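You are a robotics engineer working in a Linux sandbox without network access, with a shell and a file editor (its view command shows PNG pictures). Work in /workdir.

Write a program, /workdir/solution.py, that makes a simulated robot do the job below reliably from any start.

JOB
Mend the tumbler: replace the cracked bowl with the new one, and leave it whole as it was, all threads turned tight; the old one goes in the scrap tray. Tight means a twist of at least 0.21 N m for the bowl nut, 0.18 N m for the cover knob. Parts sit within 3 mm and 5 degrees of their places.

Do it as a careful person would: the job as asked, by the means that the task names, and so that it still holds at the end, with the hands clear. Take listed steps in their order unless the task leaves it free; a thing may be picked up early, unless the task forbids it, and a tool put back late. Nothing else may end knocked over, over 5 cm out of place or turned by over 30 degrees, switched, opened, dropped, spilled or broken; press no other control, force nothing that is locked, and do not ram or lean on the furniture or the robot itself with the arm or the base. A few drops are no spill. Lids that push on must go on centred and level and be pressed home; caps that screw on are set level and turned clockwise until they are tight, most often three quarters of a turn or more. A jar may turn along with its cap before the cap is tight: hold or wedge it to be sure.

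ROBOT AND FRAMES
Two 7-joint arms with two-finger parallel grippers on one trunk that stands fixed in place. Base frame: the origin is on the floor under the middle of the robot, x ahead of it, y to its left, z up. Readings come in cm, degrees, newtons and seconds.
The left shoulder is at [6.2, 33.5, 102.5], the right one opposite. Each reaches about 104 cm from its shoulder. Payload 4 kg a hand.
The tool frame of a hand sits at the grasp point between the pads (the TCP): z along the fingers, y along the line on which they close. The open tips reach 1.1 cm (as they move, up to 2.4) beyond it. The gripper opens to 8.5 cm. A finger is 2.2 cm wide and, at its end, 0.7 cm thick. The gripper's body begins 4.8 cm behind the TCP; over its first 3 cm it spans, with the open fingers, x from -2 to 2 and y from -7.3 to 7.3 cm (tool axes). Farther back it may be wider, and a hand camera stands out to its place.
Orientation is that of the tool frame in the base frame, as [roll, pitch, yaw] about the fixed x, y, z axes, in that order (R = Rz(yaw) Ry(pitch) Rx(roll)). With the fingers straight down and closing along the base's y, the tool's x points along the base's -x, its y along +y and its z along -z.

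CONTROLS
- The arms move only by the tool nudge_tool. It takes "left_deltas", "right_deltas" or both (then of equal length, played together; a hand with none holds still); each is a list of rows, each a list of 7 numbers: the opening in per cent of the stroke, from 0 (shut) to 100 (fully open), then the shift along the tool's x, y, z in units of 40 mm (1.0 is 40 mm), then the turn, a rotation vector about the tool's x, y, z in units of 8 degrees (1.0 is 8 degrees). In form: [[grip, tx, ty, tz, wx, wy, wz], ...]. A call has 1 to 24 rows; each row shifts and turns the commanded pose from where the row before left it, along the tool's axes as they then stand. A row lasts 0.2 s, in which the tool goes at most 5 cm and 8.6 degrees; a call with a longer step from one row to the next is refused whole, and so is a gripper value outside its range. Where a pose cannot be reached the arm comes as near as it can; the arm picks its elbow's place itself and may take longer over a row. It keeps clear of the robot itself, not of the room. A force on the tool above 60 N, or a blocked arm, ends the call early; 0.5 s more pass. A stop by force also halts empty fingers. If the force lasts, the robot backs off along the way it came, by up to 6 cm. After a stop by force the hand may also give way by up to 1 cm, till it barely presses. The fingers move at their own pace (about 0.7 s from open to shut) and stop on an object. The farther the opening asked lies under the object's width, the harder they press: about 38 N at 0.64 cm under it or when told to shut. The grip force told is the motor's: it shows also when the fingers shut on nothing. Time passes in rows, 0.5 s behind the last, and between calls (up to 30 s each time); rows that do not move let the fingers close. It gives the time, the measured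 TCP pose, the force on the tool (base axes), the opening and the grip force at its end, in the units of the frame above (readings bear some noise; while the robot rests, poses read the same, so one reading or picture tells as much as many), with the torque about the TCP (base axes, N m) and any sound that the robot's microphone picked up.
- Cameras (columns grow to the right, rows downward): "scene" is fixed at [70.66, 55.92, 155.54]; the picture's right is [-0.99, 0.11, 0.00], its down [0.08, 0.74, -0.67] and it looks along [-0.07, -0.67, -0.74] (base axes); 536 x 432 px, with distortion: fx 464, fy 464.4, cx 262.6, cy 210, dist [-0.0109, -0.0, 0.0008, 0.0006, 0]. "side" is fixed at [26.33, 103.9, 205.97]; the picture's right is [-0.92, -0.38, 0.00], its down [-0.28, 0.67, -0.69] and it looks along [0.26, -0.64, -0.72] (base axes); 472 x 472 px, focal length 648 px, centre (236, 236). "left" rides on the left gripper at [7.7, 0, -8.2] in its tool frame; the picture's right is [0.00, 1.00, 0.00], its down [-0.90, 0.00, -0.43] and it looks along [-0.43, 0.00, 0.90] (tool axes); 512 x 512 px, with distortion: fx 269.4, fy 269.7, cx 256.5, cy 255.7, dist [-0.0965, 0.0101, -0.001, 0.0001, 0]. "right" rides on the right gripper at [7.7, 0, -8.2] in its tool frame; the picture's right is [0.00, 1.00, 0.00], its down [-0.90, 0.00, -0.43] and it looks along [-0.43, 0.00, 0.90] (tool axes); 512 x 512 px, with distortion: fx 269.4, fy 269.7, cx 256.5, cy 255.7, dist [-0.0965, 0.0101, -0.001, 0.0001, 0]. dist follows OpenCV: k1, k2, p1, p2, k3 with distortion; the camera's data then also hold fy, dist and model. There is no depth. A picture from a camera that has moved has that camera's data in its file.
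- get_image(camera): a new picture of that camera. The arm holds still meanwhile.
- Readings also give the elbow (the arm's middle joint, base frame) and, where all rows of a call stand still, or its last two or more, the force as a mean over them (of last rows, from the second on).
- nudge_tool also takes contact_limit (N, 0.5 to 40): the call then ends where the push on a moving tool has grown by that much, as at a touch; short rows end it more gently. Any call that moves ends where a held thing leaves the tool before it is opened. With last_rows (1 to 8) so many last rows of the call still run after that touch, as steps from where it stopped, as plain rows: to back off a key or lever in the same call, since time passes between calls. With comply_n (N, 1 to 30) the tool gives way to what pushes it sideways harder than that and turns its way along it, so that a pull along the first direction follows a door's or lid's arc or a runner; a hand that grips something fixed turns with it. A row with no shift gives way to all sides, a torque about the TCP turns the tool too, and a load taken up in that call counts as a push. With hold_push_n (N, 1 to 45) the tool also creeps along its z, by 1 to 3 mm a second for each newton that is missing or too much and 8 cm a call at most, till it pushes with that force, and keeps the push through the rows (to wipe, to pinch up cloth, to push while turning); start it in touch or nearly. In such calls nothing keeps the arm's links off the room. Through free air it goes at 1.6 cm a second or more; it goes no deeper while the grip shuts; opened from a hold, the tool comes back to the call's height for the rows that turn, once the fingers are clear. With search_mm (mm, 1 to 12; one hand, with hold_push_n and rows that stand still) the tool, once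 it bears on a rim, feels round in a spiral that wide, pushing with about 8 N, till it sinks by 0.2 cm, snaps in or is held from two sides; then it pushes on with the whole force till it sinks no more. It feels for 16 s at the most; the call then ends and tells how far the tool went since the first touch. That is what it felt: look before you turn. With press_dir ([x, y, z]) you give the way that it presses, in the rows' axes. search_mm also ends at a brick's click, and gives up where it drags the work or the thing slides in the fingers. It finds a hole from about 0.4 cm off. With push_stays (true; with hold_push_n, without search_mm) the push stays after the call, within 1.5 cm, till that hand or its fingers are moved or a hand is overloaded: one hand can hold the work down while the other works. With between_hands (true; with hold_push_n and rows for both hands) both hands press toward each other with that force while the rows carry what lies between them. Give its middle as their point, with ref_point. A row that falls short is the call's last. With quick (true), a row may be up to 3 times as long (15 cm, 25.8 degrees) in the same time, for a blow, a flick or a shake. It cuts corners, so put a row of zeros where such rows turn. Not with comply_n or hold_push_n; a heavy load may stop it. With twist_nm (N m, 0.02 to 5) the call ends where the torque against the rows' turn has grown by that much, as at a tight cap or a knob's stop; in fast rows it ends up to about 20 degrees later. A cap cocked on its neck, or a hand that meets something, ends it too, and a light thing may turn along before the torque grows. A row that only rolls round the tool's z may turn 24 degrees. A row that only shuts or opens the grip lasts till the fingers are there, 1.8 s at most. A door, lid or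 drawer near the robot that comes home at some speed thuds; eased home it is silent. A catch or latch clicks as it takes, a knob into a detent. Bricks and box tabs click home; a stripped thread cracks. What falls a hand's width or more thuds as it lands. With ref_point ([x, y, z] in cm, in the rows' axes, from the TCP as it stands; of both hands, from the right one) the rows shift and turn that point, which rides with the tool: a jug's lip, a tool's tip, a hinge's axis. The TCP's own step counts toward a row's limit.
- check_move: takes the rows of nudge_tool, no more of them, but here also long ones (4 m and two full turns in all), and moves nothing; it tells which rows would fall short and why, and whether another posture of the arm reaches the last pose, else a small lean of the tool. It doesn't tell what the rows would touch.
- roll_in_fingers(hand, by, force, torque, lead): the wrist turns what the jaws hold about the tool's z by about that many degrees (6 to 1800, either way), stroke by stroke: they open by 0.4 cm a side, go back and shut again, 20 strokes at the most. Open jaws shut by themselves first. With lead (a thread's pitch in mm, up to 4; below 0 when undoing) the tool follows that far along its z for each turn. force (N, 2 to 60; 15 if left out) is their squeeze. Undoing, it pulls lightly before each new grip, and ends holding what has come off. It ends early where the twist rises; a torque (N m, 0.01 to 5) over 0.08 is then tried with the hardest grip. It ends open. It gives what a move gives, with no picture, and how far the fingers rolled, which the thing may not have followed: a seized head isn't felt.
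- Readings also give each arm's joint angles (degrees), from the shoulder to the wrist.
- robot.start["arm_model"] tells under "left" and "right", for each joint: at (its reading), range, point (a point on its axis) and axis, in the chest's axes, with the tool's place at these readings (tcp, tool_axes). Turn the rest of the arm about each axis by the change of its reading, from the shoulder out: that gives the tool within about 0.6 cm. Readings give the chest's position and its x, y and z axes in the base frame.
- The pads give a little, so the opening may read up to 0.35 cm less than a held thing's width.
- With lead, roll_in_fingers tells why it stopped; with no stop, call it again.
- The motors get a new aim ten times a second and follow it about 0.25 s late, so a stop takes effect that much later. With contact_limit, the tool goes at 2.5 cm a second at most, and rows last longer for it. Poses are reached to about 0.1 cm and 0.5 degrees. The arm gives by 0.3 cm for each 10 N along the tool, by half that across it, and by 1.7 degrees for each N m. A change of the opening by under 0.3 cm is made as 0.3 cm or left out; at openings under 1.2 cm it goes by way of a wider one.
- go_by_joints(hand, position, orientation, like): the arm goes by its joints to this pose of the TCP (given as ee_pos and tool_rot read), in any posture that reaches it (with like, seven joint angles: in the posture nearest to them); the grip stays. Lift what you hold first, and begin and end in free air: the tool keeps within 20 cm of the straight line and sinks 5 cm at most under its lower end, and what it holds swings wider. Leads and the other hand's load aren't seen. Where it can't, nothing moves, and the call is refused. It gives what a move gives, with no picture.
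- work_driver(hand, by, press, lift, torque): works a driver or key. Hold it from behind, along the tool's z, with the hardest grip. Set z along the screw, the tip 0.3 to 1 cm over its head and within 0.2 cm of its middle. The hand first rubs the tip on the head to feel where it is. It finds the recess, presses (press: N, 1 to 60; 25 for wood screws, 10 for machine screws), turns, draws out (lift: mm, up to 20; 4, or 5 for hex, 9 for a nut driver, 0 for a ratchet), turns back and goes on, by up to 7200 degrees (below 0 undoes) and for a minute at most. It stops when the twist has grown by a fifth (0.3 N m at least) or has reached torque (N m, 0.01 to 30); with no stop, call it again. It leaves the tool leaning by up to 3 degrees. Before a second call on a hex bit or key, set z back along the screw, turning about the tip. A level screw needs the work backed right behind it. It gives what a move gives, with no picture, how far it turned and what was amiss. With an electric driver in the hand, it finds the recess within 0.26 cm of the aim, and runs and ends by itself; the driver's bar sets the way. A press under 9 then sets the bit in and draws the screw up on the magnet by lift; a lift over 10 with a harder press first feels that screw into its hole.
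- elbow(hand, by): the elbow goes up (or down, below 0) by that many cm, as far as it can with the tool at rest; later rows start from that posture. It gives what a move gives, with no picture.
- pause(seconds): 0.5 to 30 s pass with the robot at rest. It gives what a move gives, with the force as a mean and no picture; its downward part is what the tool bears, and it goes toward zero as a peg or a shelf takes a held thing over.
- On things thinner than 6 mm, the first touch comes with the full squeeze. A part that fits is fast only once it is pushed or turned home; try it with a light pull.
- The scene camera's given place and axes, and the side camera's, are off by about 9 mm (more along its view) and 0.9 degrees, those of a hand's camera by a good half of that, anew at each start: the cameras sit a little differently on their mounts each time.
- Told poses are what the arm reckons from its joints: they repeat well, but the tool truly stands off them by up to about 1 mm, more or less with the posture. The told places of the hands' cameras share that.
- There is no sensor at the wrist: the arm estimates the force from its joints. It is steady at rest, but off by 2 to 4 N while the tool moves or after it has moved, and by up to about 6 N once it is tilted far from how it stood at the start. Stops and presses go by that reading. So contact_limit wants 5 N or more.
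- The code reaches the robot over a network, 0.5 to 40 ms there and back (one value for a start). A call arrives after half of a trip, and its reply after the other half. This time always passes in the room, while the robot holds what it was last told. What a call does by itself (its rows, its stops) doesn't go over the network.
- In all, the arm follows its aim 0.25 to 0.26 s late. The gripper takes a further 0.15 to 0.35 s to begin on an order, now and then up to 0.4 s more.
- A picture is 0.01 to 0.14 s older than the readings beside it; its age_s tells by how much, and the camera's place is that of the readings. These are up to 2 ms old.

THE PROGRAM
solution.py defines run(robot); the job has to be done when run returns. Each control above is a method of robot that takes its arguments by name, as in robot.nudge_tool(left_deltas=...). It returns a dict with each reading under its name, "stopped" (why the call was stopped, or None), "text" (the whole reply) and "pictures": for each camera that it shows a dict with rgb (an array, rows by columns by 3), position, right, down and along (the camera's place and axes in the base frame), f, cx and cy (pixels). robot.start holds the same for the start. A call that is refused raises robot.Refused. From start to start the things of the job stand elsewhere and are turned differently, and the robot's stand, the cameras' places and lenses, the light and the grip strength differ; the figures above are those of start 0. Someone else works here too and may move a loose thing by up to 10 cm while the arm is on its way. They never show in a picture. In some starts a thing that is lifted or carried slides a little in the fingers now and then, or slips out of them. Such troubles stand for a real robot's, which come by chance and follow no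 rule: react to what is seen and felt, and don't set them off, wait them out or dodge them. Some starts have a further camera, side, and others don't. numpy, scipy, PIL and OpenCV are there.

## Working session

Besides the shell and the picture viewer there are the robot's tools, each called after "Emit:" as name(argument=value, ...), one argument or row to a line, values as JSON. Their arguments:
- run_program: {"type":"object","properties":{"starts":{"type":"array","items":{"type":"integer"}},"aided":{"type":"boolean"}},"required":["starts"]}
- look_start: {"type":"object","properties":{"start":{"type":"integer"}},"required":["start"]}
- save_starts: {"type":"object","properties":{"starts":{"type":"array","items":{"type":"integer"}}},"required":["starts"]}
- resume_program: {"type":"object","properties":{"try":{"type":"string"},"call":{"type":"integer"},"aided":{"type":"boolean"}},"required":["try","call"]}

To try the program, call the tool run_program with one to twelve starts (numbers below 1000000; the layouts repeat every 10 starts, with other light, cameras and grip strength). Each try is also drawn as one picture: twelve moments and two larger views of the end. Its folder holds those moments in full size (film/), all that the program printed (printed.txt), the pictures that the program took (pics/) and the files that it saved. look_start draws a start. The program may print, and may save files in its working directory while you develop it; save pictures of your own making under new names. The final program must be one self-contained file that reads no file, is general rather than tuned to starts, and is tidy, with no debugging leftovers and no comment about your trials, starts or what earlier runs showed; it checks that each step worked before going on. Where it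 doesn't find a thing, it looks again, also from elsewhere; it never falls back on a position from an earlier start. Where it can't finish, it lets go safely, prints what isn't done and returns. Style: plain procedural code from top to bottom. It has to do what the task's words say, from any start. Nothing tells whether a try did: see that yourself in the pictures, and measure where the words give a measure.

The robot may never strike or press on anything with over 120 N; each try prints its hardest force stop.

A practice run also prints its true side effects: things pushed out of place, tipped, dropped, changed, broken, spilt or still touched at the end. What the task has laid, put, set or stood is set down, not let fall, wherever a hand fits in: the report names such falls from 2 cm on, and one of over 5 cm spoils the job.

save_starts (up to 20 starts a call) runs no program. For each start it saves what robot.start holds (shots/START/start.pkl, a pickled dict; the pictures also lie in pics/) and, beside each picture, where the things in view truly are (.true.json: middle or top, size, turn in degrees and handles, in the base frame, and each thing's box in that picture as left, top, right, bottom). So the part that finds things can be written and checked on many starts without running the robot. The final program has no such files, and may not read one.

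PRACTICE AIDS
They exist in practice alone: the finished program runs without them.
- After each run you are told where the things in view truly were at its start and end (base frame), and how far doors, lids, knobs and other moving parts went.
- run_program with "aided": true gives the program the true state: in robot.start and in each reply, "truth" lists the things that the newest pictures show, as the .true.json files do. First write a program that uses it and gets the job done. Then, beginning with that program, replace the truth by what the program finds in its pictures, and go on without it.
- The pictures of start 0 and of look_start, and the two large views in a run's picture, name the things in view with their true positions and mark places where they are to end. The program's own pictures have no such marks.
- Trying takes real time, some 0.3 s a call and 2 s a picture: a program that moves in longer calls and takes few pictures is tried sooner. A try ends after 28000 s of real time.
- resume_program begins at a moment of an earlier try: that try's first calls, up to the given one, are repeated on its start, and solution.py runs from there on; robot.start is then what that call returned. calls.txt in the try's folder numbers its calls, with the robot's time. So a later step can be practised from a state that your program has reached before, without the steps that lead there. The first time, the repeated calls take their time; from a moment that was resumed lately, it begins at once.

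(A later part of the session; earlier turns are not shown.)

```bash
cd /workdir && sed -n 330,800p solution.py
```

```text
    step = 1.2 * np.linalg.norm(view['at'] - pose[:3]) / view['focal'][0]
    steps = np.linspace(-span, span, 2 * min(int(span / step), 25) + 3)
    shifts = np.stack(np.meshgrid(steps, steps, [0.0]), -1).reshape(-1, 3)
    best, found = -np.inf, pose
    for phase in np.arange(6) * np.pi / 3 if 'lobes' in PARTS[name] else [0.0]:
        points, normals, seen = outline(view, name, np.r_[pose[:5], phase])
        score = edge_likeness(view, project(view, points + shifts[:, None]), normals) @ seen
        if score.max() > best:
            best, found = score.max(), np.r_[pose[:3] + shifts[np.argmax(score)], pose[3:5], phase]
    return found


def nearest_edges(view, name, pose, reach):
    """The strongest edge within reach pixels of each outline point: its pixel, normal and weight."""
    points, normals, seen = outline(view, name, pose)
    steps = np.arange(-reach - 0.5, reach + 0.6, 0.5)
    pixels = project(view, points)
    slope = contrast(view, pixels[:, None] + steps[:, None] * normals[:, None], 0.7 * normals[:, None])
    peak = np.argmax(slope[:, 1:-1], 1) + 1
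    before, top, after = (slope[np.arange(len(peak)), peak + k] for k in (-1, 0, 1))
    offset = steps[peak] + 0.25 * np.clip((before - after) / np.minimum(before - 2 * top + after, -1e-6), -1, 1)
    edges = pixels + offset[:, None] * normals
    crisp = (top >= np.maximum(before, after)) & (edge_likeness(view, edges[None], normals)[0] > 0.25)
    return edges, normals, (seen & crisp) * top / (top + 8)


def misfit(view, name, pose, edges, bloom=0.0):
    pixels, normals, weights = edges
    points = np.vstack(ring_points(view, name, pose))
    return weights * (np.sum((project(view, points) - pixels) * normals, 1) + bloom)


def fit(views, name, guesses, leeway, reaches=(3, 1.5)):
    """The one pose that best suits the edges in all the views, given a guess for each view."""
    first = pose = guesses[0]
    for reach in reaches:
        edges = [nearest_edges(view, name, guess, reach) for view, guess in zip(views, guesses)]
        pose = least_squares(
            lambda p: np.concatenate([misfit(v, name, p, e) for v, e in zip(views, edges)]
                                     + [0.3 * (p - first) / leeway]),
            pose, loss='cauchy', f_scale=reach / 4, x_scale=np.minimum(leeway, 1), max_nfev=25).x
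        guesses = [pose] * len(views)
    return pose


def match(view, name, guess, span, leeway=AT_KNOWN_HEIGHT, least=0.55):
    """The pose of the part if the view shows it within span of this pose, else None."""
    pose = fit([view], name, [scan(view, name, guess, span)], leeway)
    return pose if support(view, name, pose) > least else None


def leanings(view, name, pose):
    """For a large part, the poses that the view suggests if it may lean far from this one, whichever way."""
    for lean in () if is_small(name) else ([0, 0], [0.45, 0], [-0.45, 0], [0, 0.45], [0, -0.45]):
        guess = np.r_[pose[:3], pose[3:5] + lean, 0]
        guess[:3] += PARTS[name]['rings'][0][2] * (axes_of(pose) - axes_of(guess))[:, 2]
        yield fit([view], name, [guess], AT_ANY_LEAN, reaches=(30, 20, 10, 5, 3, 1.5))


def mistaken(view, name, pose):
    """Whether what was taken for this part is something else.

    That may be a picture on the instruction card, a bowl for the cover, or another part's middle for a small part.
    """
    if pose[0] > job.axis[0] + CARD_BEHIND:
        return True
    ray = pose[:3] + PARTS[name]['rings'][0][2] * UP - view['at']
    for part, place in whereabouts().items():
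        middle = place + PARTS[part]['rings'][-1][2] * UP
        aside = np.linalg.norm(np.cross(middle - view['at'], ray / np.linalg.norm(ray)))
        if part != name and is_small(name) and aside < 1.5:
            return True
        if name == 'cover' and part == 'old bowl' and aside < 4:
            return match(view, part, upright(place), 1.0, AT_ANY_HEIGHT, least=0.69) is not None
    return False


def best_of(views, name, poses, least):
    """Of these poses, the first that the views bear out clearly, or else the best that they bear out enough."""
    found = None
    for pose in poses:
        borne = 0 if pose is None else min(support(view, name, pose) for view in views)
        if borne > least:
            least, found = borne, pose
        if borne > 0.9:
            break
    return found


def freedom(name):
    return AT_ANY_HEIGHT if is_small(name) else AT_ANY_LEAN


def sight(view, name, expected, lowest, highest):
    """The pose of the part: where it is expected, or else anywhere in the view between these heights."""
    def poses():
        guesses = [upright(place) for place in circles(view, name, lowest, highest)]
        for guess in guesses:
            yield match(view, name, guess, 0.5, AT_ANY_HEIGHT, least=0.68)
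        for guess in guesses[:4] if lowest < highest else []:
            yield from leanings(view, name, guess)

    def credible(pose):
        return pose is not None and lowest - 2 < pose[2] < highest + 2 and not mistaken(view, name, pose)

    near = match(view, name, upright(expected), 1.5 if is_small(name) else 0.7, AT_ANY_HEIGHT)
    borne = support(view, name, near) if credible(near) else 0
    better = None if borne > 0.8 else best_of([view], name, filter(credible, poses()), least=max(0.68, borne + 0.1))
    return next(filter(credible, chain([better, near], bars(view, name) if is_small(name) else [])), None)


def shows_hole(view, pose):
    """Whether the knob, seen from above, has its dark hole uppermost."""
    spokes = np.array([[np.cos(angle), np.sin(angle), 0] for angle in np.arange(12) * np.pi / 6])
    top = pose[:3] + 1.8 * UP
    middle, rim = (np.median(sample(view, project(view, top + size * spokes)[None])) for size in (0.12, 0.5))
    return middle < 0.6 * rim


def shows_hub(views, pose):
    """Whether the nut has its underside uppermost, where a hub stands proud of the rim."""
    return fit(views, 'hub of the nut', [pose] * len(views), AT_ANY_HEIGHT)[2] > pose[2] + 0.08


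def triangulate(above, aslant, name, seen):
    """The pose of a part that was seen from above, with its height and lean from a second view, or None."""
    def confirmed(first):
        second = match(aslant, name, first, 1.0)
        return None if second is None else fit([above, aslant], name, [first, second], freedom(name))

    return best_of([above, aslant], name, map(confirmed, chain([seen], leanings(above, name, seen))), least=0.5)


def calibrate(views, place):
    """Where the camera truly sits on the hand, and where the cover is, from views of it all round."""
    told = np.r_[job.mount, place, 0.3]
    leeway = np.array([0.5, 0.5, 0.8, 0.009, 0.009, 0.009, 5, 5, 0.02, 0.3])
    values = told
    for reach in (30, 12, 4, 2):
        edges = [nearest_edges(mounted(view, values[:6]), 'cover', upright(values[6:9]), reach) for view in views]
        values = least_squares(
            lambda p: np.concatenate([misfit(mounted(v, p[:6]), 'cover', upright(p[6:9]), e, bloom=p[9])
                                      for v, e in zip(views, edges)] + [0.3 * (p - told) / leeway]),
            values, loss='cauchy', f_scale=max(0.5, reach / 8), x_scale=np.minimum(leeway, 1), max_nfev=40).x
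    return values[:6], values[6:9]


# ---------------------------------------------------------------- moving the hand

def orientation(angles):
    return Rotation.from_euler('xyz', angles, degrees=True).as_matrix()


def tool_pose():
    return np.array(job.reading['right_ee_pos'], float), orientation(job.reading['right_tool_rot'])


def bearing(point):
    return np.degrees(np.arctan2(point[1] - SHOULDER[1], point[0] - SHOULDER[0]))


def facing(point, tilt=0.0, turn=0.0):
    """Tool axes for work at this point: fingers down, leaning out by tilt, the camera on the far side."""
    return orientation([180, -tilt, bearing(point) + turn])


def wrist_distance(tcp, tool):
    return np.linalg.norm(tcp - HAND_LENGTH * tool[:, 2] - SHOULDER)


def spare_reach(tcp, tool):
    return ARM_SPAN - wrist_distance(tcp, tool)


def rows_between(start, old, point, tool, pace):
    """Steps (shift and turn, in the tool's axes) along the straight line from one pose to another."""
    turn = Rotation.from_matrix(old.T @ tool).as_rotvec(degrees=True)
    count = max(1, int(np.ceil(max(np.linalg.norm(point - start) / pace, np.linalg.norm(turn) / 8))))
    return [np.r_[(point - start) / count @ old @ Rotation.from_rotvec(turn * i / count, degrees=True).as_matrix(),
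                  turn / count] for i in range(count)]


def as_deltas(steps, opening):
    return [[opening, *(step / [4, 4, 4, 8, 8, 8]).tolist()] for step in steps]


def play(steps, **limits):
    """Runs the steps and tells whether they ran to their end. A part that leaves the fingers is a setback."""
    for first in range(0, len(steps), 24):
        rows = steps[first:first + 24]
        job.reading = job.robot.nudge_tool(right_deltas=as_deltas(rows, job.opening), **limits)
        tcp, tool = job.aim
        for row in rows:
            tcp, tool = tcp + tool @ row[:3], tool @ Rotation.from_rotvec(row[3:], degrees=True).as_matrix()
        job.aim = tool_pose() if job.reading['stopped'] else (tcp, tool)
        if job.held and job.reading['right_width'] < 0.8 * job.held_width:
            job.fallen, job.held = job.held, None
            job.lost_at = at_height(tool_pose()[0], job.table)
            raise Setback(f'the {job.fallen} slipped out of the fingers')
        if job.reading['stopped']:
            return False
    return True


def set_opening(opening):
    if opening != job.opening:
        job.opening = opening
        play([np.zeros(6)])


def move(point, tool, pace=3.0, **limits):
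    """Rows count from the pose last commanded, which is kept in job.aim."""
    return play(rows_between(*job.aim, point, tool, pace), **limits)


def is_near(pose, point, tool, within):
    return (np.linalg.norm(pose[0] - point) < within
            and Rotation.from_matrix(pose[1].T @ tool).magnitude() < within / 8)


def go(point, tool, within=0.5):
    """Moves through free air, and corrects till the hand is that near."""
    for _ in range(4):
        if not is_near(job.aim, point, tool, 0.02) and not move(point, tool):
            raise Setback('the hand met something on its way')
        if is_near(tool_pose(), point, tool, within):
            return
        job.aim = tool_pose()
    if not is_near(tool_pose(), point, tool, within + 0.3):
        raise Setback('the arm fell short of its aim')


def along(point, axis, z):
    """The point at this height on the line through a point along an axis."""
    return point + axis * (z - point[2]) / axis[2]


def feel_to(z, pace=0.25, force=6, axis=UP):
    """Moves the TCP gently up or down to this height. Tells whether it got there without a touch."""
    tcp, tool = job.aim
    return move(along(tcp, axis, z), tool, pace, contact_limit=force) and abs(tool_pose()[0][2] - z) < 0.35


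def turn_towards(direction, point):
    """How many degrees this direction lies anticlockwise of the one from the shoulder to the point."""
    return (np.degrees(np.arctan2(direction[1], direction[0])) - bearing(point) + 180) % 360 - 180


def hand_turn():
    """How many degrees the hand stands anticlockwise of its middle position."""
    tcp, tool = job.aim
    return turn_towards(tool[:, 0], tcp)


def roll_to(turn, follow_thread=False, **limits):
    """Rolls the upright hand to this turn, rising or sinking with the thread if asked to."""
    angle = hand_turn() - turn
    count = max(1, int(np.ceil(abs(angle) / 23.5)))
    sink = follow_thread * THREAD_PITCH * angle / 360
    return play([np.array([0, 0, sink, 0, 0, angle]) / count] * count, **limits)


def cruise_height(over_tumbler):
    """The height of the TCP at which the hand and its load clear the tumbler, or else the things on the bench.

    A part that has slipped may have come to rest on top of them.
    """
    if job.held:
        hang = PARTS[job.held]['headroom'] - (tool_pose()[1] @ job.hold)[2]
    else:
        hang = FINGERTIP + 1.3 + (PARTS[job.fallen]['height'] if job.fallen else 0)
    return job.table + hang + (ROD_TOP if over_tumbler else BOARD_TOP + BOWL['height'] + 0.5)


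def by_tumbler(points):
    return apart(points, job.axis) < 17


def travel(point, tool, within=0.5):
    """Takes the hand to this point, or as near above it as is safe, passing over whatever stands between."""
    start, old = job.aim
    safe = cruise_height(by_tumbler(start))
    if start[2] < safe - 0.3 and not by_tumbler(start):
        go(at_height(start, safe), old)
    elif start[2] < safe - 0.3 and not feel_to(safe, pace=0.5, force=12):
        let_down()
        raise Setback('the hand caught on something as it rose')
    if abs(turn_towards(tool[:, 0], point) - hand_turn()) > 100:
        roll_to(0)
        old = job.aim[1]
    start, high = job.aim[0], cruise_height(True)
    end = at_height(point, max(point[2], cruise_height(by_tumbler(point))))
    shares = np.linspace(0, 1, 50)
    crossing = shares[by_tumbler(start + shares[:, None] * (end - start))]
    turn = Rotation.from_matrix(old.T @ tool).as_rotvec()
    for share in crossing[[0, -1]] if len(crossing) else []:
        via = start + share * (end - start)
        if via[2] < high - 0.3:
            axes = old @ Rotation.from_rotvec(share * turn).as_matrix()
            via[2] = high
            while spare_reach(via, axes) < 0:
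                via -= 0.01 * at_height(via - SHOULDER, 0)
            go(via, axes, within=1.0)
    go(end, tool, within)


def cell_of(points):
    cells = np.round((points[..., :2] - BENCH[0, 0]) / CELL).astype(int)
    return tuple(np.clip(cells, 0, np.array(BENCH.shape[:2]) - 1).T)


def gaps(tcp, tool, name):
    """For each ball of the open hand, its gap to the things that stand about, other than this part."""
    balls = tcp + HAND_BALLS[:, :3] @ tool.T
    things = [(job.axis, BASE_RADIUS, BOWL['seat']), (job.axis, 1.6, ROD_TOP), *job.obstacles,
              *((place, max(size, 1.6), top) for other, place in whereabouts().items() if other != name
                for size, _, top in PARTS[other]['rings'])]
    places, sizes, heights = (np.array(column)[:, None] for column in zip(*things))
    beside, over = apart(balls, places) - sizes, balls[:, 2] - places[..., 2] - heights
    if tcp[2] - FINGERTIP < job.table + BOARD_TOP:
        beside = np.vstack([beside, -job.board[cell_of(balls)]])
        over = np.vstack([over, balls[:, 2] - job.table - BOARD_TOP])
    return np.hypot(np.maximum(beside, 0), np.maximum(over, 0)).min(0) - HAND_BALLS[:, 3]


def grasp_point(name, place, tool, axis=UP):
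    """Where the TCP stands when the pads are on the part and their corners clear of what it lies on."""
    return place + max(PARTS[name]['grip'], 0.2 + np.abs(axis @ tool) @ [1.1, 0, 0.9]) * axis - 1.4 * tool[:, 2]


def grip_on(name, pose, tilt, turn=0.0):
    """How the hand takes the part at this tilt and turn: it goes in a straight line from start to tcp."""
    frame = axes_of(pose) if lean_of(pose) < 80 else np.eye(3)
    tool = frame @ facing(pose, tilt, turn)
    tcp = grasp_point(name, pose[:3], tool, frame[:, 2])
    way = -tool[:, 2] if is_small(name) and not bowl_round(pose) else frame[:, 2]
    start = along(tcp, way, tcp[2] + 4 if is_small(name) else max(tcp[2], cruise_height(by_tumbler(tcp))))
    return SimpleNamespace(place=pose[:3], tilt=tilt, turn=turn, tool=tool, tcp=tcp, way=way, start=start,
                           room=np.minimum(gaps(tcp, tool, name), gaps(start, tool, name)))


def best_grip(name, pose, turns=range(-135, 136, 15)):
    """The grip with which the hand best gets at the part; an unusual one only where that is needed."""
    if is_small(name) and bowl_round(pose):
        turn = turn_towards(pose[:3] - whereabouts()[bowl_round(pose)], pose)
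        return grip_on(name, pose, BOWL_TILT, np.clip(turn, -160, 160))
    usual = PARTS[name]['tilt'] if lean_of(pose) < 80 else TIP_FROM

    def merit(grip):
        reach = spare_reach(at_height(grip.start, max(grip.start[2], cruise_height(by_tumbler(grip.start)))), grip.tool)
        return (3 * min(reach, 0) + np.minimum(grip.room - 0.1, 0).sum() + 0.15 * min(grip.room.min(), 1)
                - 0.03 * abs(grip.tilt - usual) - 0.0005 * abs(grip.turn))

    return max((grip_on(name, pose, PARTS[name]['tilt'] + more, turn)
                for more in (-24, -12, 0, 12, 24, 36) for turn in turns), key=merit)


def in_the_way(name, pose):
    """The large loose part, if there is one, that leaves the hand no room to take this small one."""
    near = {apart(place, pose): other for other, place in job.places.items() if not is_small(other)}
    if is_small(name) and near and 7 < min(near) < 16 and (job.obstacles or best_grip(name, pose).room.min() < -0.1):
        return near[min(near)]
    return None


def come_near(grip):
    """Takes the hand to the start of this grip."""
    travel(grip.start, grip.tool)
    if job.aim[0][2] > grip.start[2] + 0.1:
        feel_to(grip.start[2], pace=0.5)


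def other_side():
    """The turn of the hand for looking: it changes with each new attempt at a step."""
    return (0, 40, -40, 80, -80)[job.attempt % 5]


def look_down(point, tilt=0, height=0.0):
    """A view with the camera right above this point, from as low as is safe or from this height."""
    for lean in range(tilt, 46, 5):
        tool = facing(point, lean, other_side())
        tcp = point - tool @ job.mount[:3]
        tcp[2] = max(height, cruise_height(by_tumbler(tcp) or by_tumbler(point)))
        if spare_reach(tcp, tool) > 0:
            break
    travel(tcp, tool)
    return look()


# ---------------------------------------------------------------- looking round

def swing_to(point, tilt, joints):
    """Goes by the joints, which also puts the arm back in a good posture."""
    job.reading = job.robot.go_by_joints(hand='right', position=point.tolist(), orientation=[180, -tilt, 0],
                                         like=joints)
    job.aim = tool_pose()


def withdraw():
    """Takes the empty hand up and back to where it rests; by the joints, if the arm is cramped."""
    set_opening(OPEN)
    try:
        travel(REST[0], orientation([180, -REST[1], 0]))
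    except Setback:
        if tool_pose()[0][2] < cruise_height(by_tumbler(tool_pose()[0])) - 1:
            raise
        swing_to(*REST)


def survey():
    """A view of the whole bench. The hand must be high and clear."""
    swing_to(SURVEY[0] + [0, other_side() / 10, 0], *SURVEY[1:])
    view = look()
    swing_to(*REST)
    return view


def bench_levels():
    return job.table, job.table + BOARD_TOP


def map_bench():
    """Notes where the new bowl, the tray and the board are, and how much bare room lies round each point."""
    withdraw()
    view = survey()
    if job.board is None or 'new bowl' in job.places:
        seen = sight(view, 'new bowl', job.places.get('new bowl', job.axis), *bench_levels())
        if seen is not None:
            job.places['new bowl'] = at_height(seen, job.table + BOARD_TOP)
    job.tray = find_tray(view)
    colours = colour_map(view, job.table + BOARD_TOP)
    if job.board is None:
        job.board = find_board(colours)
    behind_bowl = distance_inside(~colours['blue']) < 0.8
    bare = colours['green'] | behind_bowl | (np.abs(job.board) < 1.8)
    if 'cover' in job.places:
        bare |= apart(BENCH, job.places['cover']) < radius('cover') + 1
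    job.room = distance_inside(cv2.medianBlur(bare.astype(np.uint8), 5))


def free_spot(name, taken=(), tilts=None):
    """The best place on the bench to lay this part, away from the taken places (each with its radius).

    The hand has room there at each of these tilts.
    """
    size = radius(name)
    tilts = tilts or sorted({PARTS[name]['tilt'], job.tilt if job.held else PARTS[name]['tilt']})
    taken = [*taken, *(obstacle[:2] for obstacle in job.obstacles),
             *((place, radius(other)) for other, place in job.places.items() if other != name)]
    level = np.maximum(job.board - min(size, 3.0) - 1, -job.board - size - 0.5)
    best, spot = -np.inf, None
    for cell in map(tuple, 5 * np.argwhere(np.minimum(job.room - size, level)[::5, ::5] > 0)):
        place = at_height(BENCH[cell], job.table + BOARD_TOP * (job.board[cell] > 0))
        tools = [facing(place, tilt) for tilt in tilts]
        tcp = grasp_point(name, place, tools[0])
        reach = spare_reach(tcp + 10 * UP, tools[0])
        if reach < 0 or wrist_distance(tcp + 10 * UP, tools[-1]) < ARM_FOLDED:
            continue
        margin = min(job.room[cell] - size, level[cell], apart(place, job.axis) - 17,
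                     job.room[cell_of(tcp + tools[0] @ job.mount[:3])] - 2,
                     *(gaps(grasp_point(name, place, tool), tool, name).min() for tool in tools),
                     *(apart(place, other) - max(size, 4) - other_size for other, other_size in taken))
        merit = (min(margin, 1.5) + 0.3 * min(margin, 3) + 0.08 * min(reach, 11) + 0.15 * min(job.room[cell], 9)
                 + 0.5 * (job.board[cell] > 0) - 0.015 * apart(place, job.axis))
        if margin > 0 and merit > best:
            best, spot = merit, place
    if spot is None:
        raise Setback(f'there is no room to lay the {name} down')
    return spot
```

```bash
cd /workdir && sed -n 800,1289p solution.py
```

```text
def choose_spot(name):
    """Where this part goes when it comes off. While a part is missing, the old bowl may hold it and stays near."""
    if name == 'old bowl' and {'nut', 'washer'} <= whereabouts().keys():
        if job.tray is None:
            raise Setback('the scrap tray is not to be seen')
        return job.tray
    if name == 'knob' and 'cover' in job.stack and 'old bowl' in job.stack:
        return free_spot(name, [(free_spot('cover'), radius('cover') + 1)])
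    return free_spot(name)


def examine(name, place):
    """The pose of the part if it lies about here, from close views; the hand is then ready to take it."""
    for _ in range(3):
        above = look_down(place, PARTS[name]['tilt'])
        seen = sight(above, name, place, job.table, job.table + ROD_TOP)
        if seen is None:
            return None
        place = seen[:3] if seen[2] > job.table + 2 else at_height(seen, np.clip(seen[2], *bench_levels()))
        if apart(seen, above['at']) < 1.5:
            break
    else:
        return None
    rough = np.r_[place, seen[3:]]
    if lean_of(seen) > 80 or in_the_way(name, rough):
        return rough
    upside_down = name == 'knob' and shows_hole(above, seen)
    if not (is_small(name) and bowl_round(seen)):
        come_near(best_grip(name, rough))
        aslant = look()
        seen = triangulate(above, aslant, name, seen)
        if seen is None:
            return None
        if name == 'nut' and min(abs(seen[2] - level) for level in bench_levels()) > 0.15:
            upside_down = shows_hub([above, aslant], seen)
    return np.r_[seen[:3] + 0.25 * UP, np.pi, 0, 0] if upside_down else seen


def locate(name):
    """The pose of a part that is off the rod. Looks where it was last known to be, and then all over the bench."""
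    set_opening(OPEN)
    last = job.places.get(name, job.lost_at)
    pose = examine(name, last)
    stands = [np.array([x, y, job.table]) for x in (60, 74) for y in (-62, -40, -18, 6)]
    for stand in [last, *sorted(stands, key=lambda point: apart(point, last))]:
        if pose is None:
            view = look_down(stand - [7, 0, 0], tilt=25, height=job.table + 26)
            seen = sight(view, name, last, job.table, job.table + ROD_TOP)
            pose = None if seen is None else examine(name, seen[:3])
    if pose is None:
        raise Setback(f'the {name} is nowhere to be seen')
    if name in job.places:
        job.places[name] = pose[:3]
    return pose


def find_rod():
    """Looks down on the tumbler and notes where it stands. Gives the view, and its top large part if that shows."""
    set_opening(OPEN)
    marker = [part for part in job.stack if not is_small(part)][-1]
    level = job.table + PARTS[marker]['seat']
    for _ in range(3):
        above = look_down(job.axis)
        seen = sight(above, marker, at_height(job.axis, level), level, level)
        if seen is None or abs(seen[2] - level) > 1:
            return above, None
        shift = apart(seen, job.axis)
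        if marker == 'base' or shift > 0.25:
            job.axis = at_height(seen, job.table)
        if shift < 1:
            break
    return above, marker


def on_rod(name):
    """The pose of the part if it is on the rod, else None. A large part would hide the one below it."""
    above, showing = find_rod()
    seat = job.table + PARTS[name]['seat']
    seen = match(above, name, upright(at_height(job.axis, seat)), 0.5, AT_ANY_HEIGHT)
    if seen is None or not (is_small(name) or showing in (name, None)):
        return None
    travel(job.axis, facing(job.axis, PARTS[name]['tilt'] if job.fallen else 0, other_side()))
    pose = triangulate(above, look(), name, seen)
    return pose if pose is not None and pose[2] > seat - 0.4 and lean_of(pose) < 4.5 else None


# ---------------------------------------------------------------- taking, carrying and laying down

def shut_on(name, opening=SHUT):
    set_opening(opening)
    if not (2.6 if opening else 0.5) < job.reading['right_width'] < 3.4:
        set_opening(OPEN)
        raise Setback(f'the fingers did not close on the {name}')


def reach_round(name, grip):
    """Brings the open fingers down round the part. Where they meet something, they keep away from it next time."""
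    if apart(job.aim[0], grip.start) > 2 or Rotation.from_matrix(grip.tool.T @ job.aim[1]).magnitude() > 0.3:
        come_near(grip)
    set_opening(AJAR if is_small(name) and bowl_round(grip.place) else OPEN)
    go(along(grip.tcp, grip.way, job.aim[0][2]), grip.tool, within=EXACTLY)
    feel_to(grip.tcp[2], pace=0.45, force=7, axis=grip.way)
    if tool_pose()[0][2] > grip.tcp[2] + 0.4:
        job.obstacles += [(tool_pose()[0] + grip.tool @ [0, side, FINGERTIP], 0.3, 0) for side in (-2.7, 2.7)]
        raise Setback(f'the fingers met something above the {name}')
    job.tilt = grip.tilt


def take_hold(name, place):
    """Notes that the fingers now hold the part, which has this place."""
    tcp, tool = tool_pose()
    job.held, job.hold = name, (place - tcp) @ tool * [1, 0, 1]
    job.held_width, job.fallen, job.obstacles = job.reading['right_width'], None, []
    job.places.pop(name, None)
    job.stack = [part for part in job.stack if part != name]


def take(name, grip, opening=SHUT):
    """Takes a loose part into the hand; a small one comes out by the way that the hand went in."""
    reach_round(name, grip)
    shut_on(name, opening)
    take_hold(name, grip.place)
    if is_small(name) and grip.way[2] < 0.99:
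        feel_to(grip.start[2], pace=0.5, force=12, axis=grip.way)


def held_place():
    tcp, tool = tool_pose()
    return tcp + tool @ job.hold


def seen_hold():
    """The place of the held part in the tool's axes, as the camera sees it; far off if it does not."""
    tcp, tool = tool_pose()
    leeway = AT_KNOWN_HEIGHT if is_small(job.held) else AT_ANY_LEAN
    pose = match(look(), job.held, upright(held_place()), 0.5, leeway)
    return np.full(3, 99.0) if pose is None else (pose[:3] - tcp) @ tool


def carry_to(point, within=0.5):
    """Carries the held part to above this point, keeping it upright."""
    tool = facing(point, job.tilt)
    travel(point - tool @ job.hold, tool, within)


def lower_onto(level, beyond=0.7):
    """Lowers the held part till it bears on something. Gives how far above the expected level that is."""
    above = np.inf
    while True:
        before = above
        feel_to(tool_pose()[0][2] + level - beyond - held_place()[2])
        above = held_place()[2] - level
        if above < 0.45 or before - above < 0.3:
            return above


def let_go():
    job.held = None
    set_opening(OPEN)


def let_down():
    """Lowers what the hand holds onto whatever is under it, and lets go."""
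    job.aim = tool_pose()
    if job.held:
        lower_onto(job.table)
        job.fallen, job.lost_at = job.held, held_place()
    let_go()


def lay_down():
    """Sets the held part down at its spot on the bench."""
    name = job.held
    carry_to(job.spot)
    if name == 'old bowl':
        tray = find_tray(look('left'))
        if tray is not None and apart(tray, job.spot) > 3.5:
            job.spot = job.tray = tray
            carry_to(job.spot)
    feel_to(tool_pose()[0][2] + job.spot[2] + 1.5 - held_place()[2], pace=0.5)
    if lower_onto(job.spot[2], beyond=BOARD_TOP + 0.7) > 1.5:
        raise Setback(f'something lies where the {name} was to go')
    job.places[name] = at_height(job.spot, np.clip(held_place()[2], job.table, job.table + BOARD_TOP))
    let_go()


# ---------------------------------------------------------------- threads

def regrip(name, turn, rise=0.0):
    """Opens, rolls to this turn, and takes the threaded part again, which stands this far over its seat."""
    set_opening(AJAR)
    roll_to(turn)
    job.idle_torques.append(job.reading['right_wrist_torque'][2])
    tool = facing(job.axis, 0, turn)
    go(grasp_point(name, job.axis + (PARTS[name]['seat'] + rise) * UP, tool), tool, within=0.3)
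    shut_on(name)


def comes_free(name):
    """Tries with two light pulls whether the gripped part is off its thread; if it is, the hand holds it."""
    z = tool_pose()[0][2]
    for rise in (0.1, 0.35):
        feel_to(job.aim[0][2] + 0.3, pace=0.15, force=7)
        if tool_pose()[0][2] < z + rise:
            return False
    tcp, tool = tool_pose()
    take_hold(name, tcp - grasp_point(name, np.zeros(3), tool))
    return True


def unscrew(name, rise):
    """Turns the part, which stands this far over its seat, off its thread, and ends holding it."""
    lead = THREAD_PITCH * STROKE / 360
    for _ in range(14):
        regrip(name, -STROKE / 2, rise)
        roll_to(STROKE / 2, follow_thread=True)
        rise = min(rise + lead, THREAD_LENGTH)
        if rise + lead > THREAD_LENGTH and comes_free(name):
            return
    raise Setback(f'the {name} does not come off its thread')


def felt_twist():
    """The torque about the upright, in N m, that turns the hand back, less what is read with empty fingers."""
    return job.reading['right_wrist_torque'][2] - np.mean(job.idle_torques[-16:])


def tighten(name):
    """Turns on in small steps till their mean twist is well over the one needed. Tells whether it came to that.

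    The pads slip on the part at a twist that the thread bears, so it cannot be overdone.
    """
    regrip(name, 90)
    twists = []
    while len(twists) < 4 or (np.mean(twists[-8:]) > 0.12 and len(twists) < 24):
        roll_to(hand_turn() - 8)
        twists.append(felt_twist())
        if len(twists) >= 12 and min(np.mean(twists[-8:]), np.mean(twists[-4:])) > PARTS[name]['twist'] + 0.04:
            print(f'The {name} is tight: {np.mean(twists[-8:]):.2f} N m.')
            return True
    return False


def screw_on(name):
    """Turns the gripped part, which bears on the top of its thread, down till it is tight."""
    for stroke in range(16):
        ran_free = roll_to(-STROKE / 2, follow_thread=True, twist_nm=0.25) and felt_twist() < 0.18
        if not ran_free and tighten(name):
            return
        if stroke == 1 and comes_free(name):
            raise Setback(f'the {name} did not catch its thread')
        regrip(name, STROKE / 2)
    raise Setback(f'the {name} does not get tight')


# ---------------------------------------------------------------- the steps of the job

def find_tumbler(name):
    """Brings both arms to their stations, finds the tumbler by its cover, and calibrates the camera on it."""
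    reading = job.reading
    steps = rows_between(np.array(reading['left_ee_pos']), orientation(reading['left_tool_rot']),
                         WATCH[0], orientation(WATCH[1]), 4.0)
    job.robot.nudge_tool(left_deltas=as_deltas(steps[:24], 100))
    if job.axis is not None:
        withdraw()
    set_opening(OPEN)
    views = [survey()]
    level = TABLE_HEIGHT + PARTS[name]['seat']
    places = circles(views[0], name, level, level)
    poses = [match(views[0], name, upright(place), 1.0, AT_ANY_HEIGHT) for place in places]
    poses = [pose for pose in poses if pose is not None]
    if not poses:
        raise Setback('the tumbler is not to be seen')
    job.axis = at_height(poses[0], TABLE_HEIGHT)
    heading = facing(job.axis)
    for out, aside, height, tilt, turn in ((-5, 0, 27, 30, 0), (-5, -4, 26, 0, 140), (-5, 4, 26, 0, 45),
                                           (-2, -4, 25, 0, -50), (0, 0, 25, 0, -145), (0, 0, 25, 0, 0)):
        go(job.axis + heading @ [out, aside, -height], facing(job.axis, tilt, turn))
        views.append(look())
    mount, place = calibrate(views, at_height(job.axis, level))
    if min(support(mounted(view, mount), name, upright(place)) for view in views) < 0.5:
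        raise Setback('the views of the cover do not agree')
    job.mount, job.table = mount, place[2] - PARTS[name]['seat']
    job.axis = job.lost_at = at_height(place, job.table)


def lift_off(name, pose):
    """Takes the part that is on the rod into the hand."""
    rise = pose[2] - job.table - PARTS[name]['seat']
    rise *= rise > 0.3
    place = job.axis + (PARTS[name]['seat'] + rise) * UP
    reach_round(name, grip_on(name, upright(place), PARTS[name]['tilt']))
    if 'twist' in PARTS[name] and rise < THREAD_LENGTH + 0.5:
        unscrew(name, min(rise, THREAD_LENGTH))
    else:
        shut_on(name)
        take_hold(name, place)


def tip_over(name, pose):
    """Takes a small part that lies on its side or upside down, and lays it down nearly a quarter turn further on.

    One that lies on its side where the hand has no room for that is only carried into the open.
    """
    job.spot = free_spot(name, tilts=[TIP_FROM, TIP_TO])
    grip = rolling = best_grip(name, pose)
    if lean_of(pose) < 100:
        rolling = best_grip(name, pose, [(turn_towards(pose[3:5], pose) + 90) % 180 - 90])
    has_room = rolling is grip or (not job.obstacles and rolling.room.min() > min(grip.room.min(), 0) - 0.1)
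    take(name, rolling if has_room else grip, SHUT if has_room else 0)
    tipped = min(job.tilt + TIP_TO - TIP_FROM, TIP_TO)
    job.tilt = max(job.tilt, TIP_FROM)
    carry_to(job.spot)
    if has_room:
        job.tilt = tipped
        job.hold = -grasp_point(name, np.zeros(3), facing(job.spot, tipped)) @ facing(job.spot, tipped)
    lay_down()


def pick_up(name):
    """Finds the part where it lies and takes it into the hand. Tells whether it is held as usual."""
    pose = locate(name)
    bowl = bowl_round(pose) if is_small(name) else None
    if bowl in job.stack:
        for part in job.stack[:0:-1]:
            set_aside(part)
        job.lost_at = job.places[bowl]
        raise Setback(f'the {name} lay in the {bowl}, which had to come off the rod')
    other = in_the_way(name, pose)
    if other:
        job.spot = free_spot(other, [(pose, 9)])
        pick_up(other)
        lay_down()
        job.lost_at = pose[:3]
        raise Setback(f'the {other} stood too near the {name} and had to be moved')
    for _ in range(4):
        if lean_of(pose) > 80:
            tip_over(name, pose)
            pose = locate(name)
    if lean_of(pose) > 80:
        raise Setback(f'the {name} does not come to lie the right way up')
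    level = min(bench_levels(), key=lambda z: abs(z - pose[2]))
    lies_flat = abs(pose[2] - level) < 0.25 and lean_of(pose) < 3
    if lies_flat:
        pose = upright(at_height(pose, level))
    take(name, best_grip(name, pose))
    if lean_of(pose) > 3:
        carry_to(pose[:3])
    return lies_flat and job.tilt == PARTS[name]['tilt']


def set_aside(name):
    """Takes the part off the tumbler, or up from where it fell, and lays it down, unless that has been done."""
    if name in job.places:
        return
    map_bench()
    job.spot = choose_spot(name)
    pose = on_rod(name)
    if pose is not None:
        lift_off(name, pose)
    elif name in job.stack:
        raise Setback(f'the {name} is not to be seen on the tumbler')
    else:
        pick_up(name)
        job.spot = choose_spot(name)
    lay_down()


def scrap(name):
    """Sees to it that the old bowl stands in the tray."""
    set_aside(name)
    for _ in range(3):
        map_bench()
        job.spot = choose_spot(name)
        pose = locate(name)
        if apart(pose, job.spot) < 3 and pose[2] < job.spot[2] + 0.6:
            return
        pick_up(name)
        lay_down()
    raise Setback(f'the {name} does not stay in the tray')


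def slide_onto_rod(name):
    """Lowers the held part down the rod onto its seat or its thread. Where it bears on the tip, it feels round."""
    taken = seen_hold()
    if apart(taken, job.hold) > 0.3:
        raise Setback(f'the {name} does not sit squarely in the fingers')
    carry_to(job.axis, within=EXACTLY)
    seat = job.table + PARTS[name]['seat'] + (THREAD_LENGTH if 'twist' in PARTS[name] else 0)
    for probe in range(8):
        above = lower_onto(seat)
        if above < -0.45:
            break
        if above < 0.45 or (above < PARTS[name]['headroom'] and np.linalg.norm(seen_hold() - taken) > 0.2):
            job.held, job.lost_at = None, job.axis
            return
        feel_to(tool_pose()[0][2] + 0.6)
        aside = 0.12 * min(probe, 1) * np.array([np.cos(2.4 * probe), np.sin(2.4 * probe), 0])
        tool = facing(job.axis, job.tilt)
        go(at_height(job.axis + aside - tool @ job.hold, job.aim[0][2]), tool, within=EXACTLY)
    raise Setback(f'the {name} did not go down onto its seat')


def put_on(name):
    """Puts the part in its place on the tumbler, tightens it if it has a thread, and checks how it sits."""
    set_aside(name)
    for part in ASSEMBLY[:ASSEMBLY.index(name)]:
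        if part not in job.stack:
            put_on(part)
    find_rod()
    job.spot = job.places[name]
    if not pick_up(name):
        job.spot = free_spot(name)
        raise Setback(f'the {name} lay awkwardly and is laid down afresh')
    job.spot = held_place()
    slide_onto_rod(name)
    if 'twist' in PARTS[name]:
        screw_on(name)
    let_go()
    job.stack.append(name)
    pose = on_rod(name)
    if pose is None or pose[2] > job.table + PARTS[name]['seat'] + 0.35 or apart(pose, job.axis) > 0.3:
        job.stack.remove(name)
        raise Setback(f'the {name} does not sit in its place')
    if name == 'nut':
        job.axis = at_height(pose, job.table)


def free_the_hand():
    """Lays down what the hand holds, at another spot if need be, and opens it."""
    for attempt in range(4):
        try:
            if job.held and attempt:
                job.obstacles.append((job.spot, 4, 0))
                job.spot = free_spot(job.held)
            if job.held:
                lay_down()
        except (Setback, job.robot.Refused) as reason:
            print(f'Setback: {reason}.')
    let_down()


def persist(step, name):
    """Does a step, beginning it again after a setback. Tells whether it was done."""
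    for job.attempt in range(8):
        try:
            step(name)
            return True
        except (Setback, job.robot.Refused) as reason:
            print(f'Setback: {reason}.')
            free_the_hand()
    return False


STEPS = [(find_tumbler, 'cover', 'find the tumbler'),
         (set_aside, 'knob', 'unscrew the knob'),
         (set_aside, 'cover', 'take off the cover'),
         (set_aside, 'nut', 'unscrew the nut'),
         (set_aside, 'washer', 'take off the washer'),
         (set_aside, 'old bowl', 'take off the cracked bowl'),
         (scrap, 'old bowl', 'put the cracked bowl in the tray'),
         (put_on, 'new bowl', 'put on the new bowl'),
         (put_on, 'washer', 'put on the washer'),
         (put_on, 'nut', 'screw the nut tight'),
         (put_on, 'cover', 'put on the cover'),
         (put_on, 'knob', 'screw the knob tight'),
         (scrap, 'old bowl', 'check that the cracked bowl is still in the tray')]


def begin(robot):
    vars(job).update(robot=robot, reading=robot.start, opening=100, attempt=0, idle_torques=[],
                     table=TABLE_HEIGHT, axis=None, tray=None, board=None, places={}, obstacles=[],
                     held=None, hold=None, held_width=0, tilt=0, spot=None, fallen=None, lost_at=None,
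                     stack=['base', 'old bowl', 'washer', 'nut', 'cover', 'knob'])
    tcp, tool = job.aim = tool_pose()
    told = view_of(robot.start['pictures']['right'])
    job.mount = np.r_[(told['at'] - tcp) @ tool, Rotation.from_matrix(tool.T @ told['axes']).as_rotvec()]


def run(robot):
    begin(robot)
    for index, (step, name, _) in enumerate(STEPS):
        if not persist(step, name):
            print('Not done: ' + '; '.join(words for _, _, words in STEPS[index:]) + '.')
            break
    else:
        print('The tumbler is mended and the cracked bowl is in the tray.')
    if job.axis is not None:
        persist(lambda _: withdraw(), None)
```

View /workdir/v/a.png

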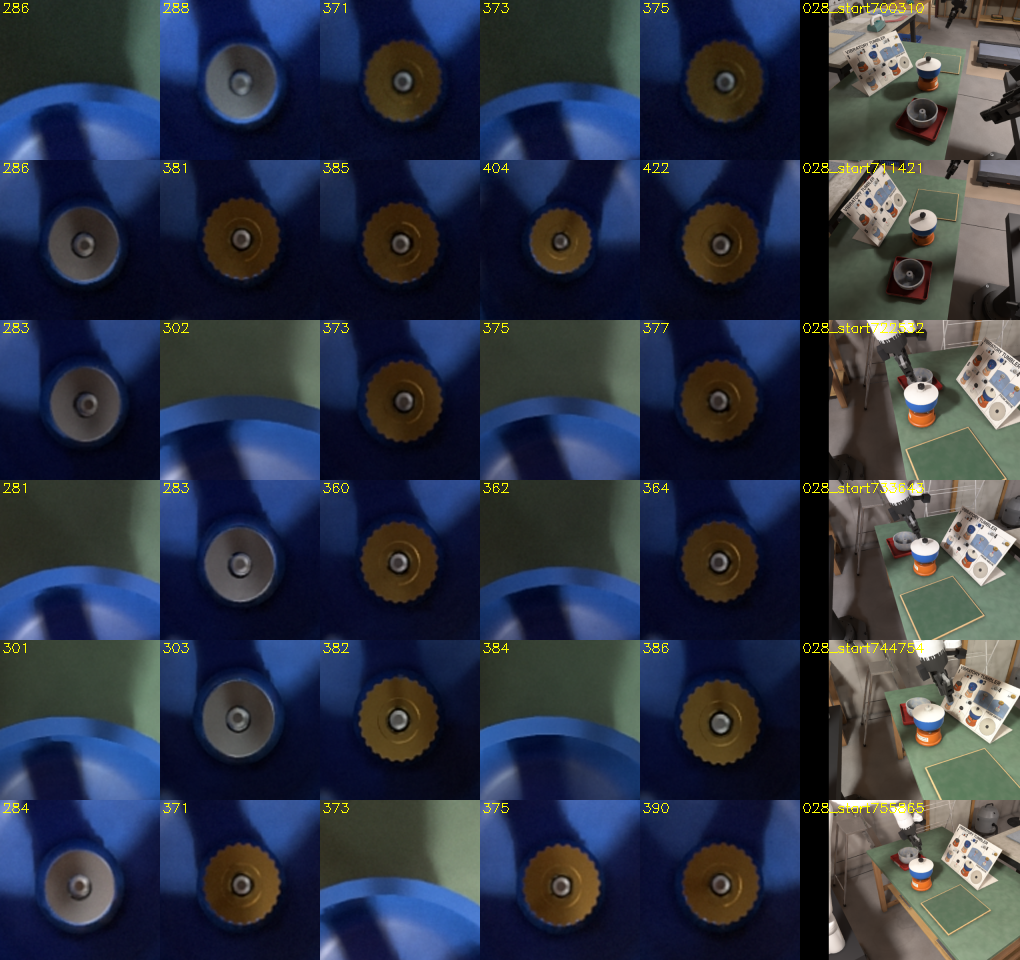

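View /workdir/v/b.png

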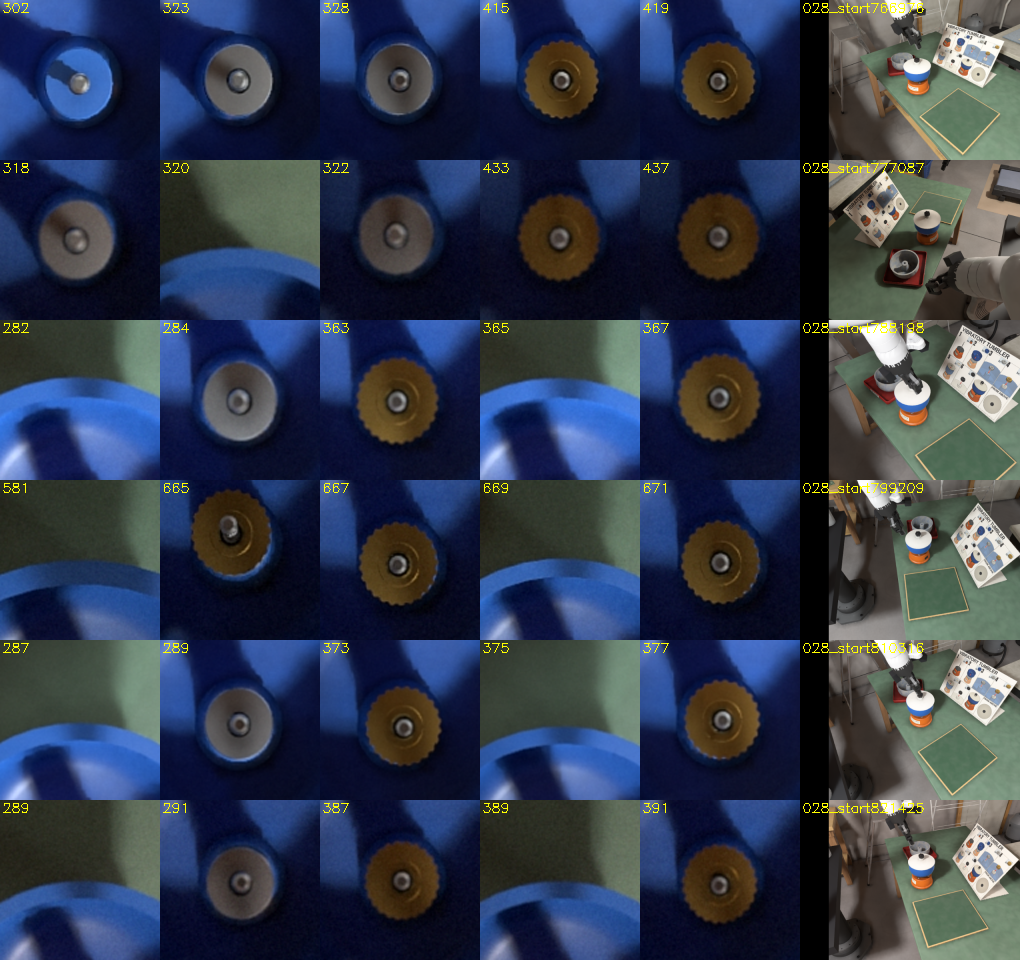

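```bash
cd /workdir && for d in runs/028_*; do echo "== $d"; cat $d/printed.txt; done; ls runs/028_start799209
```

```text
== runs/028_start700310
The nut is tight: 0.32 N m.
The knob is tight: 0.55 N m.
The tumbler is mended and the cracked bowl is in the tray.
== runs/028_start711421
The nut is tight: 0.31 N m.
Setback: the cover slipped out of the fingers.
The knob is tight: 0.43 N m.
The tumbler is mended and the cracked bowl is in the tray.
== runs/028_start722532
The nut is tight: 0.30 N m.
The knob is tight: 0.46 N m.
The tumbler is mended and the cracked bowl is in the tray.
== runs/028_start733643
The nut is tight: 0.29 N m.
The knob is tight: 0.39 N m.
The tumbler is mended and the cracked bowl is in the tray.
== runs/028_start744754
Setback: the cover slipped out of the fingers.
The nut is tight: 0.37 N m.
Setback: the knob slipped out of the fingers.
Setback: the knob slipped out of the fingers.
Setback: the knob slipped out of the fingers.
Setback: the knob is nowhere to be seen.
Setback: the arm fell short of its aim.
Setback: the fingers did not close on the knob.
Setback: the knob is nowhere to be seen.
Setback: the knob is nowhere to be seen.
Not done: screw the knob tight; check that the cracked bowl is still in the tray.
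== runs/028_start755865
The nut is tight: 0.25 N m.
Setback: the fingers did not close on the cover.
The knob is tight: 0.26 N m.
The tumbler is mended and the cracked bowl is in the tray.
== runs/028_start766976
Setback: the fingers did not close on the washer.
Setback: the washer lay awkwardly and is laid down afresh.
The nut is tight: 0.28 N m.
The knob is tight: 0.37 N m.
The tumbler is mended and the cracked bowl is in the tray.
== runs/028_start777087
Setback: the fingers met something above the washer.
Setback: the cover stood too near the washer and had to be moved.
The nut is tight: 0.27 N m.
The knob is tight: 0.35 N m.
The tumbler is mended and the cracked bowl is in the tray.
== runs/028_start788198
The nut is tight: 0.26 N m.
The knob is tight: 0.31 N m.
The tumbler is mended and the cracked bowl is in the tray.
== runs/028_start799209
Setback: the hand caught on something as it rose.
Setback: the fingers did not close on the nut.
Setback: the nut did not go down onto its seat.
Setback: something lies where the nut was to go.
Setback: the cover stood too near the nut and had to be moved.
Setback: the nut did not go down onto its seat.
Setback: the nut did not go down onto its seat.
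The nut is tight: 0.30 N m.
The knob is tight: 0.41 N m.
The tumbler is mended and the cracked bowl is in the tray.
== runs/028_start810316
The nut is tight: 0.26 N m.
The knob is tight: 0.31 N m.
The tumbler is mended and the cracked bowl is in the tray.
== runs/028_start821425
The nut is tight: 0.36 N m.
The knob is tight: 0.46 N m.
The tumbler is mended and the cracked bowl is in the tray.
calls.txt
film
film.png
pics
printed.txt
solution.py
```

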